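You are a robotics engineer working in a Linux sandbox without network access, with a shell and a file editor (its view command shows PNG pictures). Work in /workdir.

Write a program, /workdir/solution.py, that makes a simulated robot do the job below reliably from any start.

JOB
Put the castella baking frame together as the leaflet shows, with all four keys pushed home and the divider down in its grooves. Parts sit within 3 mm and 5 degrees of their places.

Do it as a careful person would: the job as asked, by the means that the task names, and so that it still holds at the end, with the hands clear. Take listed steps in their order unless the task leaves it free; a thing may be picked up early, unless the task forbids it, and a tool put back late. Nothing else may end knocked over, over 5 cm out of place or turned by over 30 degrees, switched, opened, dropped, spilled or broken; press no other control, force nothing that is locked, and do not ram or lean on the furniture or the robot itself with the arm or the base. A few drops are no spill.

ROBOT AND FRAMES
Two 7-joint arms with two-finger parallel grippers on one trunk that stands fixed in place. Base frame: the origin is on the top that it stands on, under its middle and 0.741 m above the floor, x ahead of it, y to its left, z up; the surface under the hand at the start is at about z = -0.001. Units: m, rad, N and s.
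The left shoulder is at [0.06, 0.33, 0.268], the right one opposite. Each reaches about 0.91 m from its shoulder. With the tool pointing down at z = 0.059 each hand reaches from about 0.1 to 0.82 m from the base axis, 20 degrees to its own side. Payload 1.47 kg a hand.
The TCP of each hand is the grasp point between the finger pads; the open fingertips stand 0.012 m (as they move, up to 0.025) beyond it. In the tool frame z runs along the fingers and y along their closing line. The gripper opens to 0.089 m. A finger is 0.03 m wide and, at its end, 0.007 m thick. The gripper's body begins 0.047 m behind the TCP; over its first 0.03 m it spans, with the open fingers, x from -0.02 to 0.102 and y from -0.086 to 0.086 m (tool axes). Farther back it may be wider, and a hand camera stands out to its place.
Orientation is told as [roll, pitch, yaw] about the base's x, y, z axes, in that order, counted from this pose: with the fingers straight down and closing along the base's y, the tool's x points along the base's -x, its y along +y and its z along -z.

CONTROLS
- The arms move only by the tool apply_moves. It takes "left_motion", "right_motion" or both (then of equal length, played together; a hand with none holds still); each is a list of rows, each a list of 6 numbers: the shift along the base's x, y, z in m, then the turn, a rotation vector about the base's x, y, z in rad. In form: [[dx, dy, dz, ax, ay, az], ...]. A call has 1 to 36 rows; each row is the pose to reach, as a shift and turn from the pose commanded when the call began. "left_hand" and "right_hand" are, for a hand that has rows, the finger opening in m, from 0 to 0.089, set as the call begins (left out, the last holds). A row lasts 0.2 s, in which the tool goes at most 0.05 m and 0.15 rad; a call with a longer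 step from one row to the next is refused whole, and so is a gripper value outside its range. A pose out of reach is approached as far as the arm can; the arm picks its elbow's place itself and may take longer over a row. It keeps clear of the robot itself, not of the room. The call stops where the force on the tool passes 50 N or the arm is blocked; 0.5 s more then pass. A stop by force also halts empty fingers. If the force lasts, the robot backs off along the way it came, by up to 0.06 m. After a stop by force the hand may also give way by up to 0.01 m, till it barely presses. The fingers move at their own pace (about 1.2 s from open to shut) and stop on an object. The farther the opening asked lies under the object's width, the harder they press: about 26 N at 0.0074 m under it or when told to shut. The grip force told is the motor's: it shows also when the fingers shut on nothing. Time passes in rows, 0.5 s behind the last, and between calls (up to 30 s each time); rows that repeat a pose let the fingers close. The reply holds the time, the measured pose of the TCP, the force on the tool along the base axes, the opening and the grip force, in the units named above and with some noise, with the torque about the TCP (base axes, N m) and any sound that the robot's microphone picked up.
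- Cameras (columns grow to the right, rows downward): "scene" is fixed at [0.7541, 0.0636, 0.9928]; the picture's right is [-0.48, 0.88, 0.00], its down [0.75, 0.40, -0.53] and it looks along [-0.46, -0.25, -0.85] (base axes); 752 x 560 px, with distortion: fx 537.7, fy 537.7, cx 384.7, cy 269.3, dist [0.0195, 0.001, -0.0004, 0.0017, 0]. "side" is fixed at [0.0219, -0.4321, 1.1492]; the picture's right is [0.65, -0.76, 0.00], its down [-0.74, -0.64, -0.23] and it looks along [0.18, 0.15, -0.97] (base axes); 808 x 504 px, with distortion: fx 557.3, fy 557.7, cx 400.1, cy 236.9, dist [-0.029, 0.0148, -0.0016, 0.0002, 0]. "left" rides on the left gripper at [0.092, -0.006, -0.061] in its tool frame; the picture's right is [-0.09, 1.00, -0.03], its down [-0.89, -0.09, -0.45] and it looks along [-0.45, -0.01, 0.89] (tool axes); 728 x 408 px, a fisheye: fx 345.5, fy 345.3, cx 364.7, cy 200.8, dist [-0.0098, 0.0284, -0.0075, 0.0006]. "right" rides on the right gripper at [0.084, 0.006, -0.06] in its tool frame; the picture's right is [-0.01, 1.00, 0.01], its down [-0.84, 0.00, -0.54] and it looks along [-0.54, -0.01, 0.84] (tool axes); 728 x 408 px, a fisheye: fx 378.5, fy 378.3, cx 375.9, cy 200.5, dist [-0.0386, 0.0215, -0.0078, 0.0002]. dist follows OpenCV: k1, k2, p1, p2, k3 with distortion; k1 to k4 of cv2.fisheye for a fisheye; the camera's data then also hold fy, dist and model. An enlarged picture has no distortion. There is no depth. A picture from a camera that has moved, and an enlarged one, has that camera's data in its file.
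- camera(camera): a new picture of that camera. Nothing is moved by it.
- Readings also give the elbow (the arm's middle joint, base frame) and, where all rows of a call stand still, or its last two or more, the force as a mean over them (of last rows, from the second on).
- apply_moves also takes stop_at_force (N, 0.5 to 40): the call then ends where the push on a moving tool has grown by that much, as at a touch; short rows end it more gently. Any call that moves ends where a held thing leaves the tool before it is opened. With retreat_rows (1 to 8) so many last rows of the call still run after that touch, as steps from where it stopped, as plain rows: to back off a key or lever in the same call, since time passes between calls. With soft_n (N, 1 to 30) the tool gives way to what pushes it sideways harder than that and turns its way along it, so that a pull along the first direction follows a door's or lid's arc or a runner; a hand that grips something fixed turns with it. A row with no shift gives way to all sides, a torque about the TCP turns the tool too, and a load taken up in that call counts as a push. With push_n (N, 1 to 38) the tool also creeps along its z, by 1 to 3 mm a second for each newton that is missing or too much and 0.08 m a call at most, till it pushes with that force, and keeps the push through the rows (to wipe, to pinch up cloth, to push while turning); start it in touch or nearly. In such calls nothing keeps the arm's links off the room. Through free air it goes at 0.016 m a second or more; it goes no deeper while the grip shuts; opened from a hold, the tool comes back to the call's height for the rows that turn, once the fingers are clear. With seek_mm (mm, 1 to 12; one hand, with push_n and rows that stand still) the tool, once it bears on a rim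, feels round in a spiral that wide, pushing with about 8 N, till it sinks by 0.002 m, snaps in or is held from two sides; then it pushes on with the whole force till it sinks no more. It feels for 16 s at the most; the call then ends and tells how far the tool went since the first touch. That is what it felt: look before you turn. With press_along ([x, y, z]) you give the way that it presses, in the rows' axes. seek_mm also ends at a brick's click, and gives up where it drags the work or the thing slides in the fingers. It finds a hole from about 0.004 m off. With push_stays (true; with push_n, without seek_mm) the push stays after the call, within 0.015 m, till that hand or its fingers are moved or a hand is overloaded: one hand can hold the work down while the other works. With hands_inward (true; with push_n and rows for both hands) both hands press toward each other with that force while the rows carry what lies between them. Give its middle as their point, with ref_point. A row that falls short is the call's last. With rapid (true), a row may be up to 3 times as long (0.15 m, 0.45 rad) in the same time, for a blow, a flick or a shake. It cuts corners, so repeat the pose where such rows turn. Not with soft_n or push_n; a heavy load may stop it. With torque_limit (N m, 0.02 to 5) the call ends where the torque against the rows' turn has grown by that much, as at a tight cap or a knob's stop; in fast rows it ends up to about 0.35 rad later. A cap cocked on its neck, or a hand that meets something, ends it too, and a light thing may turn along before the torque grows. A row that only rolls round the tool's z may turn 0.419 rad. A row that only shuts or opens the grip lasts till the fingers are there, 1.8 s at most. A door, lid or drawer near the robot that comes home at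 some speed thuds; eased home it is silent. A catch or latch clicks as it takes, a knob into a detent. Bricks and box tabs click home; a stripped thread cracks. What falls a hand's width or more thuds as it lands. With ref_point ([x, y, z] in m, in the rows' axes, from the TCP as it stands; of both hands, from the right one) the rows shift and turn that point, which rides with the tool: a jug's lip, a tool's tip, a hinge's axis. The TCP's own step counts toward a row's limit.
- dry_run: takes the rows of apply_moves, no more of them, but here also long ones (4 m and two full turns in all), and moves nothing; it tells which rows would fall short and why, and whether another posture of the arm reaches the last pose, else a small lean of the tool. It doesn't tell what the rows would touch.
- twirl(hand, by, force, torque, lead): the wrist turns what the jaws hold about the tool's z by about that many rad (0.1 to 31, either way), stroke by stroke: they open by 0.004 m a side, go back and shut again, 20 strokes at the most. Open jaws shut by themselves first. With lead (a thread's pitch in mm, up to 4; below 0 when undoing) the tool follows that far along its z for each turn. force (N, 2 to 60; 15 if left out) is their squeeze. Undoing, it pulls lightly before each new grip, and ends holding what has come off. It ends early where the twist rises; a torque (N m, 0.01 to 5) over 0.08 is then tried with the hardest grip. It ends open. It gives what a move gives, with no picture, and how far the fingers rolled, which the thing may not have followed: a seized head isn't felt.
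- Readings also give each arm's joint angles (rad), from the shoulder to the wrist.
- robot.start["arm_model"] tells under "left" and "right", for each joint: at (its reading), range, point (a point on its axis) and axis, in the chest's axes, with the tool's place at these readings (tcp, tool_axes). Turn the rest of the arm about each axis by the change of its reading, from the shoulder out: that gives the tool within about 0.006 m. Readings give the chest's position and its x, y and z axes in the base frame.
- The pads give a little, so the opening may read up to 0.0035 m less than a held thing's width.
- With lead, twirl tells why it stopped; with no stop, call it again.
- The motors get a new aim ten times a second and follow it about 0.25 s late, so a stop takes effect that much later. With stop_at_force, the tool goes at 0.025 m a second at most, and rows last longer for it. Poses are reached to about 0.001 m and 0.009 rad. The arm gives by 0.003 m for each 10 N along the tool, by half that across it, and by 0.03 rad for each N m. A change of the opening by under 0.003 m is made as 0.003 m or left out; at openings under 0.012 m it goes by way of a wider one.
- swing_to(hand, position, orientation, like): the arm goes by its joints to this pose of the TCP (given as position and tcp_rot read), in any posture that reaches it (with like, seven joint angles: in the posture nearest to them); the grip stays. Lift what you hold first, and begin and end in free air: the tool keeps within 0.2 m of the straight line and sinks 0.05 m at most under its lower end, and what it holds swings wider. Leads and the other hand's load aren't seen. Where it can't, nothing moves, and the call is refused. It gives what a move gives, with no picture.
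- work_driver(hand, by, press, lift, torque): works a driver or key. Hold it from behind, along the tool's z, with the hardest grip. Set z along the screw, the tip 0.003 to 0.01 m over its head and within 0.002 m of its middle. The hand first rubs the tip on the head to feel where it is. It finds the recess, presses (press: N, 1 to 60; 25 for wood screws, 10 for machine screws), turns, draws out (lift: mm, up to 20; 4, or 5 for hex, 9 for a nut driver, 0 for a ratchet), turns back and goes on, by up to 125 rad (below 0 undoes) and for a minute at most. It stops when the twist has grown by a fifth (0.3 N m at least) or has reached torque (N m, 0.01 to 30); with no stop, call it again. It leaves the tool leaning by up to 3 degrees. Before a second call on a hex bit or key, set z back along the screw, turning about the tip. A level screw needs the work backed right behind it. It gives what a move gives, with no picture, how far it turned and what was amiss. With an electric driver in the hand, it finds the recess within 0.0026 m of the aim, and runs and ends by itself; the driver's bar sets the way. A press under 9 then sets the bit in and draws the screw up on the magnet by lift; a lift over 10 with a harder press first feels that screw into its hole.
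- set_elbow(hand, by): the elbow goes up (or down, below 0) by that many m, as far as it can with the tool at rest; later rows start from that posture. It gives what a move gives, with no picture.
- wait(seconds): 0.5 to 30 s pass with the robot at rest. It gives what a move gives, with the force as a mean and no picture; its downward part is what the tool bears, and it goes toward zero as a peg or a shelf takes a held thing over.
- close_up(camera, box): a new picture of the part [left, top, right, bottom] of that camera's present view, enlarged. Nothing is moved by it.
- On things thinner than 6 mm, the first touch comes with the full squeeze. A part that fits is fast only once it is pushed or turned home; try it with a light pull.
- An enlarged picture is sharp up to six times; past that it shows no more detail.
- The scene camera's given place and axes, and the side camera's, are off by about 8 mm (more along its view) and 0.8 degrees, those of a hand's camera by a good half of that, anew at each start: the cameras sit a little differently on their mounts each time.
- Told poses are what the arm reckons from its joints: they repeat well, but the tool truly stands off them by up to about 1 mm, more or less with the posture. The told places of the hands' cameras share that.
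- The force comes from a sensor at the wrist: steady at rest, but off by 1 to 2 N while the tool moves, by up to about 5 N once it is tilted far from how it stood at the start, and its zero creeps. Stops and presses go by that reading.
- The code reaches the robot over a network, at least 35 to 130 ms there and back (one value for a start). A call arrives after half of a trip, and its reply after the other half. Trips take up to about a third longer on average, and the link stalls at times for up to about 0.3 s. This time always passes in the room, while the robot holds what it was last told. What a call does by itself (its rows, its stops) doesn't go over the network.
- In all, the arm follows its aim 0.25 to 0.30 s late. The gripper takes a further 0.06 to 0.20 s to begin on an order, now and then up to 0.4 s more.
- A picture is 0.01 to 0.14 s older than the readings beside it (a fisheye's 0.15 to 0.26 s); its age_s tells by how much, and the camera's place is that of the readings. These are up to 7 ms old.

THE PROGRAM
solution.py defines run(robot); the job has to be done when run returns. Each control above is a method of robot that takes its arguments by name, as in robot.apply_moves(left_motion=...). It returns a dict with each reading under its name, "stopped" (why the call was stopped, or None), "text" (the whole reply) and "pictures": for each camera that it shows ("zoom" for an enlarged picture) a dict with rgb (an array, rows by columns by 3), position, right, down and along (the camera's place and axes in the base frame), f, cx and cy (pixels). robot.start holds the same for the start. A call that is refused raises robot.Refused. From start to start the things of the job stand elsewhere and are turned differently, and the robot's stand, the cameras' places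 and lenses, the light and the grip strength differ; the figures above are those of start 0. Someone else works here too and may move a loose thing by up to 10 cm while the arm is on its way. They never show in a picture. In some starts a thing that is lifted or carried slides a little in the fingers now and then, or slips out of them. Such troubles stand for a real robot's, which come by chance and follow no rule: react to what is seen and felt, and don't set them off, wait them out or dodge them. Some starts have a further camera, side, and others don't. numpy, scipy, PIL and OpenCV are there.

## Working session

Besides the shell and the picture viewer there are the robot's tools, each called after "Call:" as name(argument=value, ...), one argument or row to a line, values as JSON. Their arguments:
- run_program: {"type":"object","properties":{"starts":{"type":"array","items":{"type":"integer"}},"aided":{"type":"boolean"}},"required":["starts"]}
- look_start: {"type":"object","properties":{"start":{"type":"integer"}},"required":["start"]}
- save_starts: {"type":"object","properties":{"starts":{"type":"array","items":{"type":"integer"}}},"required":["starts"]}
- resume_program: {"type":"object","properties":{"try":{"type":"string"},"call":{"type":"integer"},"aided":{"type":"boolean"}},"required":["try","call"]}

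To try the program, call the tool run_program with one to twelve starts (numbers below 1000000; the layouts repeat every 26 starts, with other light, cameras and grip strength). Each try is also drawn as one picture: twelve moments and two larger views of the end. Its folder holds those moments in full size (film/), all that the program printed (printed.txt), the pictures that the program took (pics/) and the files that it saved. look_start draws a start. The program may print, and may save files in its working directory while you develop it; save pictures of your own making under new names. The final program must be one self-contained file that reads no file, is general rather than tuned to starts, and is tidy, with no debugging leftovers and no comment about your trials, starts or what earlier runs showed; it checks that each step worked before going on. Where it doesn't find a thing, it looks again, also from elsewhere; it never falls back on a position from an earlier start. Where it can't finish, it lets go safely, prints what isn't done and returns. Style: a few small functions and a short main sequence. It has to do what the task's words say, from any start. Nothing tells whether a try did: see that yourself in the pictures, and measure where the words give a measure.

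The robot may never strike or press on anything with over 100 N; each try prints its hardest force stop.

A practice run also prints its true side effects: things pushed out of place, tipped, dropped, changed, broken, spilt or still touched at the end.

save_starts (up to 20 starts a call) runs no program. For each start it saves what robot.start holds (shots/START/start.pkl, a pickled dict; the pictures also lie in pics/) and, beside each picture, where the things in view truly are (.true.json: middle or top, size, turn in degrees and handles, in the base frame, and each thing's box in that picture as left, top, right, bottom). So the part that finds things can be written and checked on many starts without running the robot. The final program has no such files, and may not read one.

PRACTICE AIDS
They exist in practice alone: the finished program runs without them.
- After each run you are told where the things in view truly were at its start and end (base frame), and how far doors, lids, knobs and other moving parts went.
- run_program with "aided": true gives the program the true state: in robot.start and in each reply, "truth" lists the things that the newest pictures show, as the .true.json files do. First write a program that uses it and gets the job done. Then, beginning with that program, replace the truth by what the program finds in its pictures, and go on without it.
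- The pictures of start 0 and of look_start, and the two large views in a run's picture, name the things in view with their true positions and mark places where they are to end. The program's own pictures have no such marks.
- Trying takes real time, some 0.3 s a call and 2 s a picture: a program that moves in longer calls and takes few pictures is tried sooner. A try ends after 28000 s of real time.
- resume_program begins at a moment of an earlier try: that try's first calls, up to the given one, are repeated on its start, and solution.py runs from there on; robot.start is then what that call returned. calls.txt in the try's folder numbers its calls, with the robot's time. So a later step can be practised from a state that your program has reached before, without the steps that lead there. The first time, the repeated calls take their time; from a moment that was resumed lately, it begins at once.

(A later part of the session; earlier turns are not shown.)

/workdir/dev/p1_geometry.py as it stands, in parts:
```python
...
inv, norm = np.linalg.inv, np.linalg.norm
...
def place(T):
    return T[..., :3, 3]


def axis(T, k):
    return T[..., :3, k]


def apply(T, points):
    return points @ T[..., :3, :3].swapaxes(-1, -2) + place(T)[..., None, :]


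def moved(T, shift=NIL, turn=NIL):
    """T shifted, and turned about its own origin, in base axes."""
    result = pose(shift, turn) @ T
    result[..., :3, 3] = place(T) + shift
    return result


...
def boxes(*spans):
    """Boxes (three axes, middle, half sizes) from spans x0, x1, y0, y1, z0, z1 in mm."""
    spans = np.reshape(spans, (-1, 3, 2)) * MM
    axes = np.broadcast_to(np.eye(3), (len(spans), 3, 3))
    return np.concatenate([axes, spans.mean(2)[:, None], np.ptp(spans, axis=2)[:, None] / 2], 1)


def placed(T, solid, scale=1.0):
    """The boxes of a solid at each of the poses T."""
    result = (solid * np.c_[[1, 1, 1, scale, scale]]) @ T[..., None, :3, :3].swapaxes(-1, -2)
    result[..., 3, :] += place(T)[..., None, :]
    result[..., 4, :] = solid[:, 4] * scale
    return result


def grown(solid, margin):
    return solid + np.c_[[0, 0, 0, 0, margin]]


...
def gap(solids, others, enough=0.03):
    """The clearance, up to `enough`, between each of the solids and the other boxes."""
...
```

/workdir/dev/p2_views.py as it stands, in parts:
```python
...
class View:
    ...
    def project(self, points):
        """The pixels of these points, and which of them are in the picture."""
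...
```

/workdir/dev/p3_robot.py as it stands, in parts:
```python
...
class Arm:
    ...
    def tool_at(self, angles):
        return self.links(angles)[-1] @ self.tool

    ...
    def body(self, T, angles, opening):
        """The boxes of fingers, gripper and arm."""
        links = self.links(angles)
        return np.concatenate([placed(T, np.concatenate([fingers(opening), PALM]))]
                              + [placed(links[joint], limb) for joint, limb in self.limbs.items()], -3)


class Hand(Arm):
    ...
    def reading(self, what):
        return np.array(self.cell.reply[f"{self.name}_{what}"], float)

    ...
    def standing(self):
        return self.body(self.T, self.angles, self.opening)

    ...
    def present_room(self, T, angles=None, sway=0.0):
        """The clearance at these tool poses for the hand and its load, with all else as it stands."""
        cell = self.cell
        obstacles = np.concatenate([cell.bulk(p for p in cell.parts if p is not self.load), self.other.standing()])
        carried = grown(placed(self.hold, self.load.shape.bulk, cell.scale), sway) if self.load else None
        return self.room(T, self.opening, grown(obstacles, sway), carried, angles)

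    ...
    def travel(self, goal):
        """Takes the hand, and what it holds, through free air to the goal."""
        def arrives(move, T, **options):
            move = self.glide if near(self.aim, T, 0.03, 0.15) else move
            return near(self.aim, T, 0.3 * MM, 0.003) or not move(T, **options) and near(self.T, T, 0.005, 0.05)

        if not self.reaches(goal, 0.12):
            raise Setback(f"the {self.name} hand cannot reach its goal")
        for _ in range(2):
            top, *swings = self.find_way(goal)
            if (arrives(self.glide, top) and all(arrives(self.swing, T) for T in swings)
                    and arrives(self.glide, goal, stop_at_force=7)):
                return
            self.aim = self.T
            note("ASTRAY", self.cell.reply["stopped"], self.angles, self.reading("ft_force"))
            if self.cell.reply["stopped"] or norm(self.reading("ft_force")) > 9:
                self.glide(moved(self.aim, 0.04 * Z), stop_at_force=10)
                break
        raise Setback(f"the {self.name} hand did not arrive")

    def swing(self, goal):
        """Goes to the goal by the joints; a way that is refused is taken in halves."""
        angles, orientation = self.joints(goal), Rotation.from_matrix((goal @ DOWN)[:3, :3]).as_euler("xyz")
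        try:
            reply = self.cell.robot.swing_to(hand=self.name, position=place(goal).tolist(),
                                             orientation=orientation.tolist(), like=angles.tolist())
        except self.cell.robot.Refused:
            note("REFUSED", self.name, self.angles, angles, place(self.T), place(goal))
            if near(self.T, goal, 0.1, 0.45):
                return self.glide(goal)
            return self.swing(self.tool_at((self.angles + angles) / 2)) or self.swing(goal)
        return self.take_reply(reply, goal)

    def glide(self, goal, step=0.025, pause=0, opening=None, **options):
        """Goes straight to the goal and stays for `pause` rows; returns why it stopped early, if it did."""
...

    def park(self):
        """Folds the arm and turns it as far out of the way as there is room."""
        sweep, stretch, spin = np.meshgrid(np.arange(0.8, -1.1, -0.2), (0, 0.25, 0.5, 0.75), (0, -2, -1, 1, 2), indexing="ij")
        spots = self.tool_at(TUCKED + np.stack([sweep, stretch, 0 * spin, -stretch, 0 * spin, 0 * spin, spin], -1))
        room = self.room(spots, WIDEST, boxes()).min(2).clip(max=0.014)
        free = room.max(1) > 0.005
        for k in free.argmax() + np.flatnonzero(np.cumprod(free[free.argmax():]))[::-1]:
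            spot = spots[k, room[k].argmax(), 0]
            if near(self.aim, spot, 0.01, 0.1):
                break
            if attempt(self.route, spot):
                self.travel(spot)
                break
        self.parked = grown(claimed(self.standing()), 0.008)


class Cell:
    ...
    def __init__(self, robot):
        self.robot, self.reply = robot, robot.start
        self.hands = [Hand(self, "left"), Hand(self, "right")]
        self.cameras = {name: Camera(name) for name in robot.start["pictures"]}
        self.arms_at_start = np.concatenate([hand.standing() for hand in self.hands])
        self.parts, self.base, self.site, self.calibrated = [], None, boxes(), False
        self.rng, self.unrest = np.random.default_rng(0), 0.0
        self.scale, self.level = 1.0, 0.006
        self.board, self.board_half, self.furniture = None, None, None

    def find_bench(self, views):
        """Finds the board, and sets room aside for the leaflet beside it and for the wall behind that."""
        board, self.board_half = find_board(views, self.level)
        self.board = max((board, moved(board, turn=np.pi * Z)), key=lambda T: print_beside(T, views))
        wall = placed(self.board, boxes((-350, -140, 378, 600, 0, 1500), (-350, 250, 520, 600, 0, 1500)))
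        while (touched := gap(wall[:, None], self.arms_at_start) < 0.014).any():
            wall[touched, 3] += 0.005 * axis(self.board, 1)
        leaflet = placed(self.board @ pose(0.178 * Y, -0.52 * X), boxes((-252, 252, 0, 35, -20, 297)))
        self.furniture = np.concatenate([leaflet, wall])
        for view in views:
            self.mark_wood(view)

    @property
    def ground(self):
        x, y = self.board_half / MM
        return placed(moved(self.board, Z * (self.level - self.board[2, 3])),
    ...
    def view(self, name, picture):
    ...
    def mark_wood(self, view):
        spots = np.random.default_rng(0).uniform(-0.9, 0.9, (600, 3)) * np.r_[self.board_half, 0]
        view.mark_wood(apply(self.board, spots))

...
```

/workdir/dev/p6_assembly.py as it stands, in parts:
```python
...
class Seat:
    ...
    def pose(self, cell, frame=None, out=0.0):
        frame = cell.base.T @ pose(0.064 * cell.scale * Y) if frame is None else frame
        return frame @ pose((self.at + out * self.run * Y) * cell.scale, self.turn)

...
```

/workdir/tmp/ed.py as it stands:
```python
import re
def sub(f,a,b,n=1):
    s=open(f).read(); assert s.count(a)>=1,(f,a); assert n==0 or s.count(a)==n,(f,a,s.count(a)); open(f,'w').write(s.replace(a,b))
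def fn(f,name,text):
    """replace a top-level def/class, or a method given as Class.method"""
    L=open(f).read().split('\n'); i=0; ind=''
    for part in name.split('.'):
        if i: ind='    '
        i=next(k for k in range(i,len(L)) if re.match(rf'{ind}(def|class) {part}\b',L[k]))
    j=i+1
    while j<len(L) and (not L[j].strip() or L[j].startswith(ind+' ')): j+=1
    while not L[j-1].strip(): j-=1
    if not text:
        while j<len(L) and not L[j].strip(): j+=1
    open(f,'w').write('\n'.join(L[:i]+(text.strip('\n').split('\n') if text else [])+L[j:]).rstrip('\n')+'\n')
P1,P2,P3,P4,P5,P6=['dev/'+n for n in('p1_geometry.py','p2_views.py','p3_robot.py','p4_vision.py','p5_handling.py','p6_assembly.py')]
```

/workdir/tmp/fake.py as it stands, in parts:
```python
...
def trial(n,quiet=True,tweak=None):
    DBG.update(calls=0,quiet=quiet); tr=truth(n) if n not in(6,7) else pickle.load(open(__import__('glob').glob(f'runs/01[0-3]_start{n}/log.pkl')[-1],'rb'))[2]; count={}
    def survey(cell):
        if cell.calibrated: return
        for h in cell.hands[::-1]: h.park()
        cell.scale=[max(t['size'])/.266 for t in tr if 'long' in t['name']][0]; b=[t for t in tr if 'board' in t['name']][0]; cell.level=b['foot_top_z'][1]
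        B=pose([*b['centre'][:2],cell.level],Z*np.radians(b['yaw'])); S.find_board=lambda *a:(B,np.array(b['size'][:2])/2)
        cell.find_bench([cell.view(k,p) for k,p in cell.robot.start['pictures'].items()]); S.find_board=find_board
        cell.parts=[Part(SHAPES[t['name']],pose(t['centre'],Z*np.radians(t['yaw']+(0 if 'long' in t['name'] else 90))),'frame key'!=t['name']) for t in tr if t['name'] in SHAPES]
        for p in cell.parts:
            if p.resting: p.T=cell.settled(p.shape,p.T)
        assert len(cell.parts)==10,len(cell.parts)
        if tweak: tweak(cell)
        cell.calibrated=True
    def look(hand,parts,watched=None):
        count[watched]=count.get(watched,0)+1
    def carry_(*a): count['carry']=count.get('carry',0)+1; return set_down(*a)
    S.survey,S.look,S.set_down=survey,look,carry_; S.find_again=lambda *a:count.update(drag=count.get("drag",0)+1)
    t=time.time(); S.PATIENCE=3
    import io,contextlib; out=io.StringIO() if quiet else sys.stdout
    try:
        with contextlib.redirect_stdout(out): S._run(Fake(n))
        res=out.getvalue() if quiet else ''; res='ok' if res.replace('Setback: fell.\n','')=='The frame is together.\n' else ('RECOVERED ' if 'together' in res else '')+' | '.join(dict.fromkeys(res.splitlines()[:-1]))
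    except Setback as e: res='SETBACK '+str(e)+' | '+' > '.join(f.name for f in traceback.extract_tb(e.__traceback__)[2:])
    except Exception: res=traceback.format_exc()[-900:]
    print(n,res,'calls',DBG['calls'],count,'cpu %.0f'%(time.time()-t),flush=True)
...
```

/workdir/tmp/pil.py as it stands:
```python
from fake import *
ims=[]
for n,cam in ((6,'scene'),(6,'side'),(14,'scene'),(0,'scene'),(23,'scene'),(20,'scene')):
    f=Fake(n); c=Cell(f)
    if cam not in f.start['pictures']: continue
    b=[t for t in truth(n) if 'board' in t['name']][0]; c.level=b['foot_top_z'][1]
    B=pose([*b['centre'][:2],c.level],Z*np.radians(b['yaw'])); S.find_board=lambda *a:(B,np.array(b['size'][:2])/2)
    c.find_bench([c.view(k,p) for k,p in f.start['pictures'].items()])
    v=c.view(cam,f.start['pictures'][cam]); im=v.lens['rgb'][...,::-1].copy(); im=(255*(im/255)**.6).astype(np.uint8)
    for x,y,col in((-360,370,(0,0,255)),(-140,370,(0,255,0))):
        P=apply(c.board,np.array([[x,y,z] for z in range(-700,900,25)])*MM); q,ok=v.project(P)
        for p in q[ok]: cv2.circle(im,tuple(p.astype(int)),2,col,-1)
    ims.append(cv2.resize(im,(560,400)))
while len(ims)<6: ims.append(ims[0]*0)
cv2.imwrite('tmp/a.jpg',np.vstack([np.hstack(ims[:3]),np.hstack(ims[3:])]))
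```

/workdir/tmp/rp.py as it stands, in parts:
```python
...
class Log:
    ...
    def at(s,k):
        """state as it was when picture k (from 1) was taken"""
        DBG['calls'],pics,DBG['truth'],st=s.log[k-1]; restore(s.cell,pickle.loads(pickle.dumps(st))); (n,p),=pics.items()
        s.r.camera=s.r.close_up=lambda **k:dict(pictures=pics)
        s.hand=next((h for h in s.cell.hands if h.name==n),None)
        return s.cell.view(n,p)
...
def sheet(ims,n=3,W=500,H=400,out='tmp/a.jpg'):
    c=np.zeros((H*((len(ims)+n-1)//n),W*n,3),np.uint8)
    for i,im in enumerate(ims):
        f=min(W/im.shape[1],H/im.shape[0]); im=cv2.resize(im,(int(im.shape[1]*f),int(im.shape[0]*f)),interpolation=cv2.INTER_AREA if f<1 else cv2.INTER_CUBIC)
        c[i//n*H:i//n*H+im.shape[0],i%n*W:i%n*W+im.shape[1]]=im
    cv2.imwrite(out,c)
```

Call:
run_program(
  starts=[32,34,42,27,28,30,33,38,40,25],
  aided=true,
)

```text
start 32: the program ran to its end; ended at 86 s after 47 calls; force stops 0; side effects: none; picture: runs/027_start32/film.png
truly, at the start (base frame, m): long frame side middle [0.474, 0.322, 0.04], turned -174.0 degrees; short frame end middle [0.55, 0.232, 0.04], turned 135.0 degrees; long frame side middle [0.144, 0.157, 0.04], turned -125.0 degrees; loaf divider middle [0.706, 0.264, 0.04], turned 15.0 degrees; frame key middle [0.752, 0.39, 0.055], turned -171.0 degrees; frame key middle [0.762, 0.33, 0.055], turned -171.0 degrees; short frame end middle [0.326, 0.129, 0.04], turned 125.0 degrees; frame key middle [0.772, 0.269, 0.055], turned -171.0 degrees; frame key middle [0.781, 0.209, 0.055], turned -176.0 degrees; leaflet middle [0.385, 0.448, 0.125], turned 15.0 degrees; green prep board middle [0.458, 0.177, -0.001], turned 15.0 degrees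; bag sealer power button middle [0.307, 0.841, 0.133], slid to -0.0 (shut 0.0, open 0.004)
truly, at the end (base frame, m): long frame side middle [0.474, 0.322, 0.04], turned -174.0 degrees; short frame end middle [0.55, 0.232, 0.04], turned 135.0 degrees; long frame side middle [0.144, 0.157, 0.04], turned -125.0 degrees; loaf divider middle [0.706, 0.264, 0.04], turned 15.0 degrees; frame key middle [0.752, 0.39, 0.055], turned -171.0 degrees; frame key middle [0.762, 0.33, 0.055], turned -171.0 degrees; short frame end middle [0.326, 0.129, 0.04], turned 125.0 degrees; frame key middle [0.772, 0.269, 0.055], turned -171.0 degrees; frame key middle [0.781, 0.209, 0.055], turned -176.0 degrees; leaflet middle [0.385, 0.448, 0.125], turned 15.0 degrees; bag sealer power button middle [0.307, 0.841, 0.133], slid to -0.0 (shut 0.0, open 0.004)
truly, parts that move: bag sealer power button slides from 0 (shut) to 4 (open) mm: -0 at the start, -0 to -0 on the way, -0 at the end
Setback: the left hand did not arrive.
Setback: the left hand did not arrive.
Setback: the left hand did not arrive.
Setback: the left hand did not arrive.
Setback: the left hand did not arrive.
Setback: the left hand did not arrive.
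Setback: the left hand did not arrive.
Setback: the left hand did not arrive.
Setback: the left hand did not arrive.
Setback: the left hand did not arrive.
Setback: the left hand did not arrive.
Setback: the left hand did not arrive.
Not in place: long side, short end, short end, long side, key, key, key, key, divider.
calls 47 pictures 8 real 91 cpu 2

start 34: the program ran to its end; ended at 799 s after 421 calls; force stops 0; side effects: none; picture: runs/027_start34/film.png
truly, at the start (base frame, m): long frame side middle [0.505, -0.176, 0.041], turned 171.0 degrees; short frame end middle [0.361, -0.087, 0.041], turned -21.0 degrees; long frame side middle [0.883, -0.167, 0.041], turned -167.0 degrees; loaf divider middle [0.291, -0.074, 0.041], turned 173.0 degrees; frame key middle [0.187, -0.155, 0.056], turned -24.0 degrees; frame key middle [0.201, -0.1, 0.056], turned -13.0 degrees; short frame end middle [0.598, -0.097, 0.041], turned 85.0 degrees; frame key middle [0.194, -0.04, 0.056], turned -14.0 degrees; frame key middle [0.209, 0.022, 0.056], turned -10.0 degrees; leaflet middle [0.519, -0.361, 0.124], turned 173.0 degrees; green prep board middle [0.555, -0.083, -0.002], turned 173.0 degrees; key holder middle [0.185, -0.074, 0.029], turned -14.0 degrees
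truly, at the end (base frame, m): long frame side middle [0.435, -0.022, 0.041], turned -98.0 degrees; short frame end middle [0.518, 0.073, 0.041], turned 82.0 degrees; long frame side middle [0.57, -0.04, 0.041], turned 82.0 degrees; loaf divider middle [0.504, -0.031, 0.041], turned -98.0 degrees; frame key middle [0.576, -0.147, 0.058], turned -98.0 degrees; frame key middle [0.399, -0.123, 0.058], turned 83.0 degrees; short frame end middle [0.488, -0.135, 0.041], turned 82.0 degrees; frame key middle [0.606, 0.061, 0.058], turned -98.0 degrees; frame key middle [0.429, 0.085, 0.058], turned 82.0 degrees; leaflet middle [0.519, -0.361, 0.124], turned 173.0 degrees; open biscuit bag middle [0.191, -0.69, 0.113], turned -128.0 degrees; bag sealer power button middle [0.443, -0.754, 0.132], slid to -0.0 (shut 0.0, open 0.004)
truly, parts that move: bag sealer power button slides from 0 (shut) to 4 (open) mm: -0 at the start, -0 to -0 on the way, -0 at the end
Setback: a key is not where it was.
Setback: a key is not where it was.
Setback: a key is not where it was.
The frame is together.
calls 421 pictures 113 real 1290 cpu 108

start 42: the program ran to its end; ended at 814 s after 427 calls; force stops 0; side effects: none; picture: runs/027_start42/film.png
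truly, at the start (base frame, m): long frame side middle [0.52, -0.058, 0.036], turned 64.0 degrees; short frame end middle [0.324, -0.081, 0.036], turned -149.0 degrees; long frame side middle [0.857, -0.136, 0.036], turned 73.0 degrees; loaf divider middle [0.258, -0.063, 0.036], turned -162.0 degrees; frame key middle [0.176, -0.196, 0.049], turned -4.0 degrees; frame key middle [0.173, -0.114, 0.05], turned -5.0 degrees; short frame end middle [0.707, -0.107, 0.036], turned -151.0 degrees; frame key middle [0.167, -0.071, 0.049], turned 11.0 degrees; frame key middle [0.184, -0.02, 0.05], turned 4.0 degrees; leaflet middle [0.539, -0.351, 0.125], turned 179.0 degrees; green prep board middle [0.516, -0.07, -0.002], turned 179.0 degrees; key holder middle [0.19, -0.107, 0.026], turned 4.0 degrees
truly, at the end (base frame, m): long frame side middle [0.417, -0.027, 0.036], turned -91.0 degrees; short frame end middle [0.479, 0.065, 0.036], turned 89.0 degrees; long frame side middle [0.537, -0.028, 0.036], turned 89.0 degrees; loaf divider middle [0.477, -0.028, 0.036], turned 89.0 degrees; frame key middle [0.554, -0.121, 0.052], turned -91.0 degrees; frame key middle [0.558, 0.064, 0.052], turned -91.0 degrees; short frame end middle [0.475, -0.12, 0.036], turned -91.0 degrees; frame key middle [0.4, 0.067, 0.052], turned 89.0 degrees; frame key middle [0.396, -0.119, 0.052], turned 89.0 degrees; leaflet middle [0.539, -0.351, 0.125], turned 179.0 degrees; open biscuit bag middle [0.223, -0.716, 0.114], turned 65.0 degrees; bag sealer power button middle [0.474, -0.749, 0.132], slid to -0.0 (shut 0.0, open 0.004)
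truly, parts that move: bag sealer power button slides from 0 (shut) to 4 (open) mm: -0 at the start, -0 to -0 on the way, -0 at the end
Setback: a key is not where it was.
Setback: a key is not where it was.
The frame is together.
calls 427 pictures 104 real 1317 cpu 108

start 27: the program ran to its end; ended at 780 s after 428 calls; force stops 0; side effects: none; picture: runs/027_start27/film.png
truly, at the start (base frame, m): long frame side middle [0.539, -0.056, 0.045], turned -160.0 degrees; short frame end middle [0.327, -0.065, 0.045], turned -8.0 degrees; long frame side middle [0.904, -0.153, 0.045], turned -9.0 degrees; loaf divider middle [0.282, -0.075, 0.045], turned 162.0 degrees; frame key middle [0.2, -0.142, 0.059], turned 2.0 degrees; frame key middle [0.203, -0.085, 0.059], turned 15.0 degrees; short frame end middle [0.734, -0.07, 0.045], turned -17.0 degrees; frame key middle [0.188, -0.03, 0.059], turned 15.0 degrees; frame key middle [0.172, 0.025, 0.059], turned 15.0 degrees; leaflet middle [0.527, -0.336, 0.133], turned 178.0 degrees; key holder middle [0.196, -0.061, 0.035], turned 15.0 degrees; green prep board middle [0.537, -0.056, 0.006], turned 178.0 degrees
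truly, at the end (base frame, m): long frame side middle [0.419, -0.025, 0.045], turned -92.0 degrees; short frame end middle [0.484, 0.067, 0.045], turned -92.0 degrees; long frame side middle [0.542, -0.03, 0.045], turned 88.0 degrees; loaf divider middle [0.481, -0.028, 0.045], turned 88.0 degrees; frame key middle [0.564, 0.064, 0.061], turned -93.0 degrees; frame key middle [0.397, -0.118, 0.061], turned 88.0 degrees; short frame end middle [0.477, -0.122, 0.045], turned 87.0 degrees; frame key middle [0.403, 0.07, 0.061], turned 87.0 degrees; frame key middle [0.558, -0.126, 0.061], turned -92.0 degrees; leaflet middle [0.527, -0.336, 0.133], turned 178.0 degrees; open biscuit bag middle [0.21, -0.703, 0.121], turned -78.0 degrees; bag sealer power button middle [0.487, -0.735, 0.14], slid to -0.0 (shut 0.0, open 0.004); open biscuit bag middle [0.291, -0.808, 0.121], turned -77.0 degrees
truly, parts that move: bag sealer power button slides from 0 (shut) to 4 (open) mm: -0 at the start, -0 to -0 on the way, -0 at the end
Setback: a long side slipped out of the right hand.
Setback: a long side slipped out of the right hand.
Setback: a key is not where it was.
Setback: a key is not where it was.
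The frame is together.
calls 428 pictures 117 real 1277 cpu 115

start 28: the program ran to its end; ended at 630 s after 365 calls; force stops 0; side effects: none; picture: runs/027_start28/film.png
truly, at the start (base frame, m): long frame side middle [0.543, 0.03, 0.035], turned 55.0 degrees; short frame end middle [0.307, -0.013, 0.035], turned 7.0 degrees; long frame side middle [0.837, 0.025, 0.035], turned 98.0 degrees; loaf divider middle [0.261, -0.027, 0.035], turned 21.0 degrees; frame key middle [0.162, -0.148, 0.049], turned 8.0 degrees; frame key middle [0.172, -0.099, 0.049], turned 9.0 degrees; short frame end middle [0.718, 0.057, 0.035], turned -49.0 degrees; frame key middle [0.162, -0.043, 0.049], turned 9.0 degrees; frame key middle [0.174, 0.016, 0.048], turned -1.0 degrees; leaflet middle [0.567, -0.243, 0.123], turned -168.0 degrees; key holder middle [0.168, -0.074, 0.025], turned 9.0 degrees; green prep board middle [0.508, 0.03, -0.004], turned -168.0 degrees
truly, at the end (base frame, m): long frame side middle [0.39, 0.005, 0.035], turned -78.0 degrees; short frame end middle [0.469, -0.075, 0.035], turned 102.0 degrees; long frame side middle [0.509, 0.03, 0.035], turned 102.0 degrees; loaf divider middle [0.451, 0.018, 0.035], turned -78.0 degrees; frame key middle [0.509, 0.126, 0.051], turned -78.0 degrees; frame key middle [0.39, -0.092, 0.051], turned 102.0 degrees; short frame end middle [0.431, 0.11, 0.035], turned 102.0 degrees; frame key middle [0.547, -0.058, 0.051], turned -78.0 degrees; frame key middle [0.352, 0.093, 0.051], turned 102.0 degrees; open biscuit bag middle [0.427, -0.644, 0.112], turned -67.0 degrees; open biscuit bag middle [0.393, -0.78, 0.112], turned -75.0 degrees; leaflet middle [0.567, -0.243,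 0.123], turned -168.0 degrees
truly, parts that move: bag sealer power button slides from 0 (shut) to 4 (open) mm: -0 at the start, -0 to -0 on the way, -0 at the end
Setback: a key is not where it was.
The frame is together.
calls 365 pictures 88 real 1045 cpu 85

start 30: the program ran to its end; ended at 536 s after 313 calls; force stops 0; side effects: none; picture: runs/027_start30/film.png
truly, at the start (base frame, m): long frame side middle [0.55, -0.033, 0.04], turned -4.0 degrees; short frame end middle [0.322, -0.02, 0.04], turned 11.0 degrees; long frame side middle [0.785, 0.027, 0.04], turned 101.0 degrees; loaf divider middle [0.268, -0.033, 0.04], turned -153.0 degrees; frame key middle [0.236, -0.131, 0.054], turned 23.0 degrees; frame key middle [0.213, -0.075, 0.054], turned 23.0 degrees; short frame end middle [0.618, 0.042, 0.04], turned 64.0 degrees; frame key middle [0.189, -0.02, 0.054], turned 23.0 degrees; frame key middle [0.166, 0.036, 0.054], turned 23.0 degrees; leaflet middle [0.579, -0.248, 0.126], turned -169.0 degrees; green prep board middle [0.527, 0.027, -0.001], turned -169.0 degrees; key holder middle [0.202, -0.051, 0.029], turned 23.0 degrees
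truly, at the end (base frame, m): long frame side middle [0.37, -0.031, 0.04], turned -79.0 degrees; short frame end middle [0.452, -0.117, 0.04], turned 101.0 degrees; long frame side middle [0.497, -0.007, 0.04], turned 101.0 degrees; loaf divider middle [0.434, -0.019, 0.04], turned -79.0 degrees; frame key middle [0.499, 0.095, 0.056], turned -79.0 degrees; frame key middle [0.369, -0.133, 0.056], turned 100.0 degrees; short frame end middle [0.416, 0.079, 0.04], turned 101.0 degrees; frame key middle [0.332, 0.063, 0.056], turned 101.0 degrees; frame key middle [0.536, -0.101, 0.056], turned -79.0 degrees; open biscuit bag middle [0.354, -0.688, 0.113], turned -73.0 degrees; open biscuit bag middle [0.42, -0.773, 0.113], turned 101.0 degrees; bag sealer power button middle [0.63, -0.646, 0.133], slid to -0.0 (shut 0.0, open 0.004); leaflet middle [0.579, -0.248, 0.126], turned -169.0 degrees
truly, parts that move: bag sealer power button slides from 0 (shut) to 4 (open) mm: -0 at the start, -0 to -0 on the way, -0 at the end
The frame is together.
calls 313 pictures 75 real 874 cpu 65

start 33: the program ran to its end; ended at 588 s after 325 calls; force stops 0; side effects: none; picture: runs/027_start33/film.png
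truly, at the start (base frame, m): long frame side middle [0.491, -0.199, 0.036], turned 3.0 degrees; short frame end middle [0.276, -0.152, 0.036], turned -16.0 degrees; long frame side middle [0.83, -0.316, 0.036], turned 111.0 degrees; loaf divider middle [0.238, -0.137, 0.036], turned 152.0 degrees; frame key middle [0.09, -0.207, 0.05], turned -20.0 degrees; frame key middle [0.109, -0.154, 0.05], turned -20.0 degrees; short frame end middle [0.493, -0.282, 0.036], turned -67.0 degrees; frame key middle [0.128, -0.1, 0.05], turned -20.0 degrees; frame key middle [0.147, -0.047, 0.05], turned -20.0 degrees; leaflet middle [0.383, -0.445, 0.124], turned 165.0 degrees; green prep board middle [0.486, -0.177, -0.003], turned 167.0 degrees; key holder middle [0.118, -0.13, 0.026], turned -20.0 degrees
truly, at the end (base frame, m): long frame side middle [0.38, -0.107, 0.036], turned -103.0 degrees; short frame end middle [0.418, -0.212, 0.036], turned 77.0 degrees; long frame side middle [0.498, -0.133, 0.036], turned 77.0 degrees; loaf divider middle [0.44, -0.121, 0.036], turned -103.0 degrees; frame key middle [0.538, -0.046, 0.052], turned -103.0 degrees; frame key middle [0.496, -0.229, 0.052], turned -103.0 degrees; short frame end middle [0.46, -0.029, 0.036], turned 77.0 degrees; frame key middle [0.34, -0.194, 0.052], turned 77.0 degrees; frame key middle [0.382, -0.011, 0.052], turned 77.0 degrees; leaflet middle [0.383, -0.445, 0.124], turned 165.0 degrees; bag sealer power button middle [0.289, -0.832, 0.131], slid to -0.0 (shut 0.0, open 0.004); open biscuit bag middle [0.059, -0.735, 0.111], turned -122.0 degrees; bag sealer arm middle [0.282, -0.968, 0.25], turned to -0.0 degrees (shut 0.0, open 24.0)
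truly, parts that move: bag sealer power button slides from 0 (shut) to 4 (open) mm: -0 at the start, -0 to -0 on the way, -0 at the end; bag sealer arm turns from 0 (shut) to 24 (open) degrees: -0 at the start, -0 to -0 on the way, -0 at the end
The frame is together.
calls 325 pictures 75 real 961 cpu 69

start 38: the program ran to its end; ended at 564 s after 316 calls; force stops 0; side effects: none; picture: runs/027_start38/film.png
truly, at the start (base frame, m): long frame side middle [0.517, -0.022, 0.045], turned 15.0 degrees; short frame end middle [0.313, -0.042, 0.045], turned -160.0 degrees; long frame side middle [0.788, -0.057, 0.045], turned -74.0 degrees; loaf divider middle [0.263, -0.024, 0.045], turned 21.0 degrees; frame key middle [0.223, -0.142, 0.059], turned 26.0 degrees; frame key middle [0.198, -0.091, 0.059], turned 26.0 degrees; short frame end middle [0.677, 0.026, 0.045], turned -18.0 degrees; frame key middle [0.174, -0.04, 0.059], turned 26.0 degrees; frame key middle [0.149, 0.011, 0.059], turned 26.0 degrees; leaflet middle [0.558, -0.259, 0.133], turned -172.0 degrees; green prep board middle [0.518, 0.018, 0.006], turned -172.0 degrees; key holder middle [0.188, -0.069, 0.034], turned 26.0 degrees
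truly, at the end (base frame, m): long frame side middle [0.4, 0.0, 0.045], turned -82.0 degrees; short frame end middle [0.473, -0.084, 0.045], turned -82.0 degrees; long frame side middle [0.52, 0.017, 0.045], turned 98.0 degrees; loaf divider middle [0.46, 0.008, 0.045], turned -82.0 degrees; frame key middle [0.526, 0.112, 0.06], turned -82.0 degrees; frame key middle [0.552, -0.074, 0.06], turned -82.0 degrees; short frame end middle [0.447, 0.101, 0.045], turned 98.0 degrees; frame key middle [0.394, -0.094, 0.06], turned 98.0 degrees; frame key middle [0.368, 0.09, 0.06], turned 98.0 degrees; leaflet middle [0.558, -0.259, 0.133], turned -172.0 degrees; open biscuit bag middle [0.326, -0.674, 0.121], turned -64.0 degrees; bag sealer power button middle [0.589, -0.658, 0.14], slid to -0.0 (shut 0.0, open 0.004)
truly, parts that move: bag sealer power button slides from 0 (shut) to 4 (open) mm: -0 at the start, -0 to -0 on the way, -0 at the end
The frame is together.
calls 316 pictures 75 real 931 cpu 68

start 40: the program ran to its end; ended at 630 s after 342 calls; force stops 0; side effects: none; picture: runs/027_start40/film.png
truly, at the start (base frame, m): long frame side middle [0.352, -0.207, 0.04], turned 169.0 degrees; short frame end middle [0.354, -0.313, 0.04], turned 89.0 degrees; long frame side middle [0.462, 0.185, 0.04], turned 2.0 degrees; loaf divider middle [0.33, -0.366, 0.04], turned -90.0 degrees; frame key middle [0.412, -0.478, 0.054], turned 93.0 degrees; frame key middle [0.353, -0.481, 0.054], turned 93.0 degrees; short frame end middle [0.355, -0.101, 0.04], turned -80.0 degrees; frame key middle [0.295, -0.484, 0.054], turned 93.0 degrees; frame key middle [0.237, -0.486, 0.054], turned 93.0 degrees; key holder middle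 [0.328, -0.482, 0.03], turned 93.0 degrees; green prep board middle [0.336, -0.128, 0.0], turned -97.0 degrees; leaflet middle [0.613, -0.162, 0.127], turned -97.0 degrees
truly, at the end (base frame, m): long frame side middle [0.391, 0.07, 0.04], turned 172.0 degrees; short frame end middle [0.286, 0.022, 0.04], turned 172.0 degrees; long frame side middle [0.373, -0.053, 0.04], turned -8.0 degrees; loaf divider middle [0.382, 0.009, 0.04], turned -8.0 degrees; frame key middle [0.488, 0.076, 0.056], turned -8.0 degrees; frame key middle [0.298, 0.103, 0.056], turned -8.0 degrees; short frame end middle [0.477, -0.005, 0.04], turned -8.0 degrees; frame key middle [0.275, -0.059, 0.056], turned 172.0 degrees; frame key middle [0.466, -0.087, 0.056], turned 172.0 degrees; key holder middle [0.328, -0.482, 0.03], turned 93.0 degrees
The frame is together.
calls 342 pictures 79 real 1013 cpu 75

start 25: the program ran to its end; ended at 621 s after 336 calls; force stops 0; side effects: none; picture: runs/027_start25/film.png
truly, at the start (base frame, m): long frame side middle [0.424, 0.102, 0.044], turned 106.0 degrees; short frame end middle [0.382, -0.117, 0.044], turned -64.0 degrees; long frame side middle [0.423, 0.457, 0.044], turned -134.0 degrees; loaf divider middle [0.39, -0.192, 0.044], turned 87.0 degrees; frame key middle [0.335, -0.28, 0.058], turned -77.0 degrees; frame key middle [0.394, -0.266, 0.058], turned -77.0 degrees; short frame end middle [0.44, 0.27, 0.044], turned 24.0 degrees; frame key middle [0.453, -0.252, 0.058], turned -77.0 degrees; frame key middle [0.512, -0.238, 0.058], turned -77.0 degrees; key holder middle [0.42, -0.26, 0.032], turned -77.0 degrees; green prep board middle [0.375, 0.091, 0.003], turned -90.0 degrees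; leaflet middle [0.655, 0.09, 0.13], turned -90.0 degrees
truly, at the end (base frame, m): long frame side middle [0.402, -0.034, 0.044], turned 0.0 degrees; short frame end middle [0.502, 0.031, 0.044], turned -180.0 degrees; long frame side middle [0.402, 0.096, 0.044], turned -180.0 degrees; loaf divider middle [0.402, 0.03, 0.044], turned 0.0 degrees; frame key middle [0.301, 0.116, 0.06], turned 0.0 degrees; frame key middle [0.502, -0.055, 0.06], turned -180.0 degrees; short frame end middle [0.301, 0.03, 0.044], turned -180.0 degrees; frame key middle [0.502, 0.117, 0.06], turned 0.0 degrees; frame key middle [0.301, -0.056, 0.06], turned -180.0 degrees
The frame is together.
calls 336 pictures 75 real 979 cpu 64
```

```bash
cd /workdir; head -14 runs/027_start32/notes.txt | cut -c1-210; head -24 runs/027_start32/calls.txt | tr '\n' ';'; python - <<'E'
import cv2,glob,numpy as np
f=sorted(glob.glob('runs/027_start32/film/*.png')); print(f)
ims=[cv2.imread(f[k]) for k in (3,5)]
print(ims[0].shape)
cv2.imwrite('tmp/a.jpg',cv2.resize(np.hstack(ims),None,fx=1300/2/ims[0].shape[1],fy=1300/2/ims[0].shape[1]))
E
```

```text
#6 STOP swing_to stopped (left hand): the arm was blocked; the commanded pose is now the measured one
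#6 ASTRAY stopped (left hand): the arm was blocked; the commanded pose is now the measured one [ 0.59 -0.38  0.02  2.09 -0.07  1.6   1.52] [ 0.3 -0.3 -0.1]
#7 SETBACK survey overview scan aim_camera travel
Setback: the left hand did not arrive.
#10 STOP swing_to stopped (left hand): the arm was blocked; the commanded pose is now the measured one
#10 ASTRAY stopped (left hand): the arm was blocked; the commanded pose is now the measured one [ 0.62 -0.38  0.02  2.06 -0.07  1.67  1.59] [ 0.2 -0.1 -0.1]
#11 SETBACK survey overview scan aim_camera travel
Setback: the left hand did not arrive.
#14 STOP swing_to stopped (left hand): the arm was blocked; the commanded pose is now the measured one
#14 ASTRAY stopped (left hand): the arm was blocked; the commanded pose is now the measured one [ 0.87 -0.42  0.03  2.18 -0.04  1.61  1.93] [ 0.2 -0.2 -0.1]
#15 SETBACK survey overview scan aim_camera travel
Setback: the left hand did not arrive.
#21 STOP swing_to stopped (left hand): the arm was blocked (forearm on something outside); the commanded pose is now the measured one
#21 ASTRAY stopped (left hand): the arm was blocked (forearm on something outside); the commanded pose is now the measured one [ 0.31 -0.72  0.1   2.63 -0.09  0.77  0.27] [ 0.4 -0.2 -0.3]
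1 2.9 s swing_to;2 5.1 s swing_to;3 7.7 s swing_to;4 9.6 s swing_to;5 9.8 s camera;6 11.8 s swing_to;7 14.1 s apply_moves;8 16.3 s swing_to;9 16.4 s camera;10 18.4 s swing_to;11 20.7 s apply_moves;12 22.8 s swing_to;13 22.9 s camera;14 24.8 s swing_to;15 27.1 s apply_moves;16 28.6 s swing_to;17 28.8 s camera;18 31.3 s swing_to;19 32.9 s swing_to;20 33.1 s camera;21 36.0 s swing_to;22 39.2 s apply_moves;23 41.0 s swing_to;24 43.3 s apply_moves;['runs/027_start32/film/00_0s.png', 'runs/027_start32/film/01_5s.png', 'runs/027_start32/film/02_18s.png', 'runs/027_start32/film/03_25s.png', 'runs/027_start32/film/04_31s.png', 'runs/027_start32/film/05_39s.png', 'runs/027_start32/film/06_51s.png', 'runs/027_start32/film/07_57s.png', 'runs/027_start32/film/08_64s.png', 'runs/027_start32/film/09_71s.png', 'runs/027_start32/film/10_82s.png', 'runs/027_start32/film/11_86s.png']
(400, 640, 3)
```

View /workdir/tmp/a.jpg

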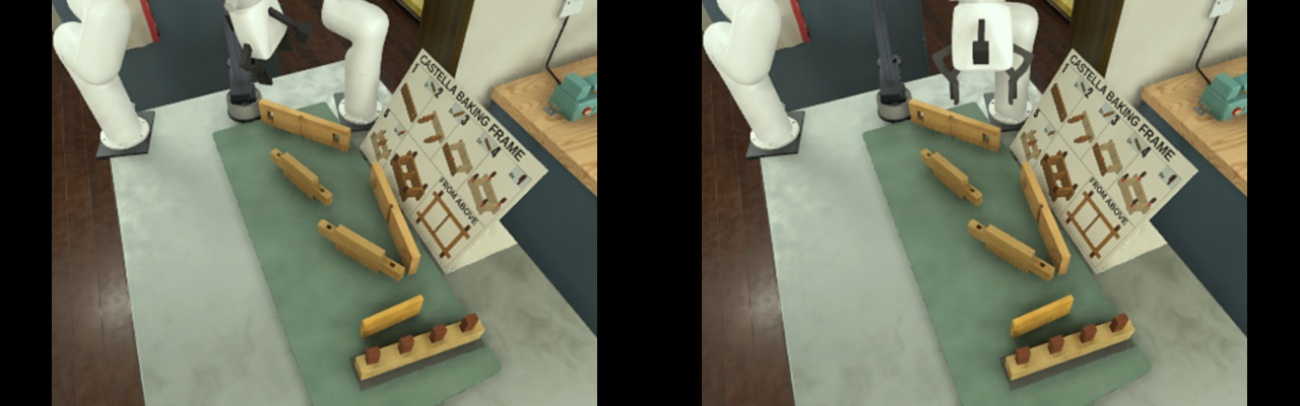

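```bash
cd /workdir; grep ASTRAY runs/027_start32/notes.txt | sed -E 's/the commanded pose is now the measured one//; s/stopped \(left hand\): the arm was//; s/ +/ /g' | cut -c1-130 | tail -9; cat > tmp/t1.py <<'E'
from rp import *
np.set_printoptions(precision=3)
for r in ('027_start32','026_start6'):
    L=Log(r); c=L.cell; h=c.hands[0]; print(r,list(L.r.start['pictures']),'start',h.angles); L.at(1)
    print(place(c.board),np.degrees(np.arctan2(c.board[1,0],c.board[0,0])),c.board_half)
    for b in c.furniture: 
        m=apply(inv(c.board),b[3:4])[0]; print(m-b[4],m+b[4])
    for a in ([0.59,-0.38,0.02,2.09,-0.07,1.6,1.52],[0.87,-0.42,0.03,2.18,-0.04,1.61,1.93],[0.31,-0.72,0.1,2.63,-0.09,0.77,0.27]):
        a=np.array(a); B=h.body(h.tool_at(a),a,.089); print(gap(B[-3:,None],c.furniture,.3))
E
PYTHONPATH=$PYTHONPATH:tmp python tmp/t1.py; cat tmp/pil2.py | head -30
```

```text
#21 ASTRAY blocked (forearm on something outside); [ 0.31 -0.72 0.1 2.63 -0.09 0.77 0.27] [ 0.4 -0.2 -0.3]
#23 ASTRAY blocked; [ 0.48 -0.64 0.09 2.42 -0.07 1.07 0.69] [ 0. 0. -0.2]
#25 ASTRAY blocked (forearm on something outside); [ 0.41 -0.63 0.14 2.29 -0.02 1.19 0.66] [ 0. -0.5 -0.1]
#27 ASTRAY blocked (forearm on something outside); [ 0.52 -0.58 0.13 2.13 -0.03 1.4 0.9 ] [ 0.2 -0.2 0. ]
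#29 ASTRAY blocked (forearm on something outside); [ 0.46 -0.54 0.17 1.99 -0.01 1.51 0.89] [ 0.3 -0.2 -0.2]
#31 ASTRAY blocked; [ 0.53 -0.47 0.17 1.87 -0.02 1.63 1.06] [0. 0. 0.]
#36 ASTRAY blocked (forearm on something outside); [ 0.75 -0.37 0.03 1.74 -0.07 2.02 1.72] [0.2 0. 0.1]
#40 ASTRAY blocked (forearm on something outside); [ 0.72 -0.4 0.03 2.13 -0.07 1.65 1.72] [ 0. -0.2 -0.1]
#44 ASTRAY blocked; [ 0.68 -0.36 0.04 2.16 -0.06 1.55 1.67] [ 0.2 0.4 -0.3]
027_start32 ['scene', 'right', 'left', 'side'] start [-0.927 -0.391  0.265  2.096  0.099  1.424  2.447]
[0.458 0.174 0.006] 15.000000000000002 [0.431 0.176]
[-0.252  0.245 -0.047] [0.252 0.28  0.27 ]
[-0.35   0.453  0.   ] [-0.14   0.675  1.5  ]
[-0.35  0.52  0.  ] [0.25 0.6  1.5 ]
[0.3   0.04  0.036]
[0.3   0.04  0.039]
[0.199 0.06  0.032]
026_start6 ['scene', 'right', 'left', 'side'] start [-0.895 -0.494  0.445  2.018  0.208  1.58   2.646]
[0.46  0.171 0.006] 15.999999999999996 [0.421 0.178]
[-0.252  0.245 -0.047] [0.252 0.28  0.27 ]
[-0.35   0.378  0.   ] [-0.14  0.6   1.5 ]
[-0.35  0.52  0.  ] [0.25 0.6  1.5 ]
[ 0.262 -0.041  0.006]
[ 0.299 -0.043 -0.022]
[ 0.167 -0.011  0.024]
import sys,pickle; sys.path[:0]=['dev','tmp']
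from pil import *
for s,c,pxs in((6,'scene',[(385,100),(432,110)]),(7,'scene',[(116,330),(176,270)]),(11,'side',[(570,128),(570,168)]),(14,'side',[(66,345),(146,325)])):
    d=pickle.load(open(f'shots/{s}/start.pkl','rb')); B=bframe(s); v=View(Camera(c),d['pictures'][c],boxes()); R=v.rays(1)
    for x,y in pxs:
        e=apply(inv(B),place(v.T)[None])[0]; r=R[y,x]@B[:3,:3]
        print(s,e.round(2),[ (yy,round(float((e+r*(yy-e[1])/r[1])[0]),3)) for yy in(.4,.45,.5,.55,.6)])
class R: pass
for s in list(range(29))+[53,79,1001,20020,300007]:
    r=R(); r.start=pickle.load(open(f'shots/{s}/start.pkl','rb')); cell=Cell(r)
    V=[cell.view(n,p) for n,p in r.start['pictures'].items()]
    B,h=find_board(V,.006)
    if dot(axis(B,0),axis(bframe(s),0))<0: B=B@pose(turn=Z*np.pi)
    out=[]
    for sg in(1,-1):
        u=np.random.default_rng(0).uniform(0,1,(3000,2))
        P=apply(B,np.c_[u[:,0]*.36-.18,sg*(.205+.11*u[:,1]),.03+.19*u[:,1]])
        vals=[]
        for v in V:
            g=np.log(v.rgb[...,1]+8); dark=cv2.morphologyEx(g,cv2.MORPH_BLACKHAT,np.ones((9,9)))>.25
            bright=cv2.dilate(g,np.ones((9,9)))>np.percentile(g,60)
            vals.append(sample(dark&bright,v.project(P[v.sees(P)])[0]))
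        out.append(np.concatenate(vals).mean())
    print(s,np.round(out,3),end=' | ')
```

```bash
cd /workdir; cat > tmp/t1.py <<'E'
from rp import *
import glob
np.set_printoptions(precision=3)
NOM=boxes((-350, -140, 378, 600, 0, 1500), (-350, 250, 520, 600, 0, 1500))
for r in sorted(glob.glob('runs/02[1467]_*')):
    L=Log(r[5:]); c=L.cell; A=c.arms_at_start; ang=[h.angles for h in c.hands]; L.at(1)
    g=gap(A[:,None],placed(c.board,NOM),.1)
    if g.min()<.02: k=g.argmin(); print(r[5:],ang[k//15],[(int(i%15),int(g[i]*1000)) for i in np.flatnonzero(g<.02)])
L=Log('027_start32'); c=L.cell; V=[c.view(n,p) for n,p in L.r.start['pictures'].items()]; L.at(1); ims=[]
for v in V:
    if v.camera.name=='right': continue
    im=v.lens['rgb'][...,::-1].copy()
    for x,y in ((-.35,.378),(-.14,.378),(-.14,.52),(-.35,.52)):
        P=apply(c.board,np.c_[np.full(90,x),np.full(90,y),np.linspace(-.74,1,90)]); q,s=v.project(P)
        for p in q[s]: cv2.circle(im,tuple(p.astype(int)),1,(255,255,0) if y<.4 else (255,0,255),-1)
    ims.append(im)
sheet(ims,2,750,480)
E
PYTHONPATH=$PYTHONPATH:tmp python tmp/t1.py
```

```text
021_start10 [ 1.395 -0.792 -0.915  2.105 -0.6    1.588 -2.499] [(13, 7)]
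026_start24 [ 1.075 -0.703 -0.433  2.229 -0.274  1.569 -2.405] [(13, 7)]
027_start32 [-0.927 -0.391  0.265  2.096  0.099  1.424  2.447] [(12, 10), (13, -51)]
```

View /workdir/tmp/a.jpg

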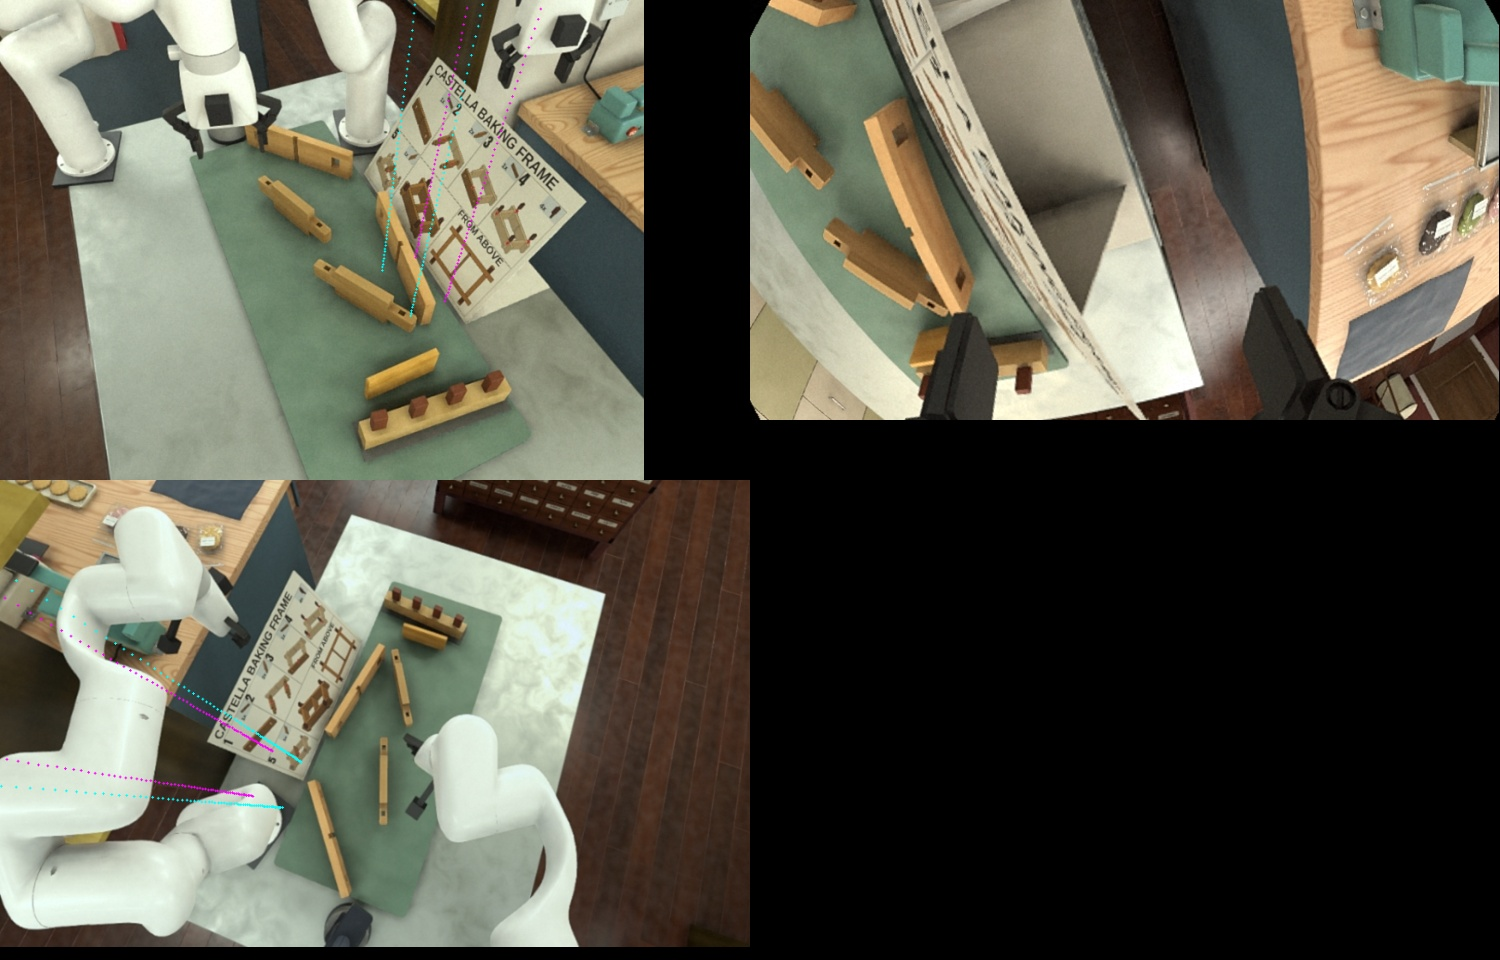

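```bash
cd /workdir; cat > tmp/e.py <<'E'
from ed import *
sub(P3,'''        while (touched := gap(wall[:, None], self.arms_at_start) < 0.014).any():
            wall[touched, 3] += 0.005 * axis(self.board, 1)
''','')
sub(P3,'''        self.arms_at_start = np.concatenate([hand.standing() for hand in self.hands])
''','')
sub(P3,'''        for view in views:
            self.mark_wood(view)

    @property''','''        for view in views:
            self.mark_wood(view)
        for hand in self.hands:
            hand.leave_wall()

    @property''')
sub(P3,'''    def park(self):''','''    def leave_wall(self):
        """Turns the arm, by as little as it takes, out of the room that is set aside for the wall."""
        if gap(self.standing(), self.cell.furniture[1:]) < 0.008:
            top = moved(self.aim, Z * np.clip(0.36 - self.aim[2, 3], 0, 0.1))
            turns = np.c_[sorted(np.linspace(-1.2, 1.2, 49), key=abs)] * Z
            tools = pose(self.shoulder, turns) @ pose(-self.shoulder) @ top
            self.glide(top)
            self.swing(tools[self.present_room(tools).clip(max=0.015).argmax()])

    def park(self):''')
sub(P3,'''            if self.cell.reply["stopped"] or norm(self.reading("ft_force")) > 9:
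                self.glide(moved(self.aim, 0.04 * Z), stop_at_force=10)
                break
''','''            if self.cell.reply["stopped"] or norm(self.reading("ft_force")) > 9:
                self.back_off()
                break
''')
sub(P3,'''    def swing(self, goal):''','''    def back_off(self):
        """Gets away from what stopped a move: if that was the wall, it gets a wider berth from now on."""
        wall = self.cell.furniture[1:]
        if "blocked" in str(self.cell.reply["stopped"]) and (room := gap(self.standing(), wall, 0.05)) < 0.05:
            wall[:] = grown(wall, max(room, 0) + 0.01)
            self.leave_wall()
        self.glide(moved(self.aim, 0.04 * Z), stop_at_force=10)

    def swing(self, goal):''')
E
PYTHONPATH=$PYTHONPATH:tmp python tmp/e.py; sed -i "s/tr=truth(n) if n not in(6,7) else pickle.load(open(__import__('glob').glob(f'runs\/01\[0-3\]_start{n}/tr=truth(n%26) if n%26 not in(6,7) else pickle.load(open(__import__('glob').glob(f'runs\/01[0-3]_start{n%26}/" tmp/fake.py; grep -c "n%26" tmp/fake.py; ls shots | tr '\n' ' '
```

```text
1
0 1 10 1001 11 12 13 14 15 16 17 18 19 2 20 20020 21 22 23 24 25 26 27 28 3 300007 4 5 53 6 7 79 8 9 
```

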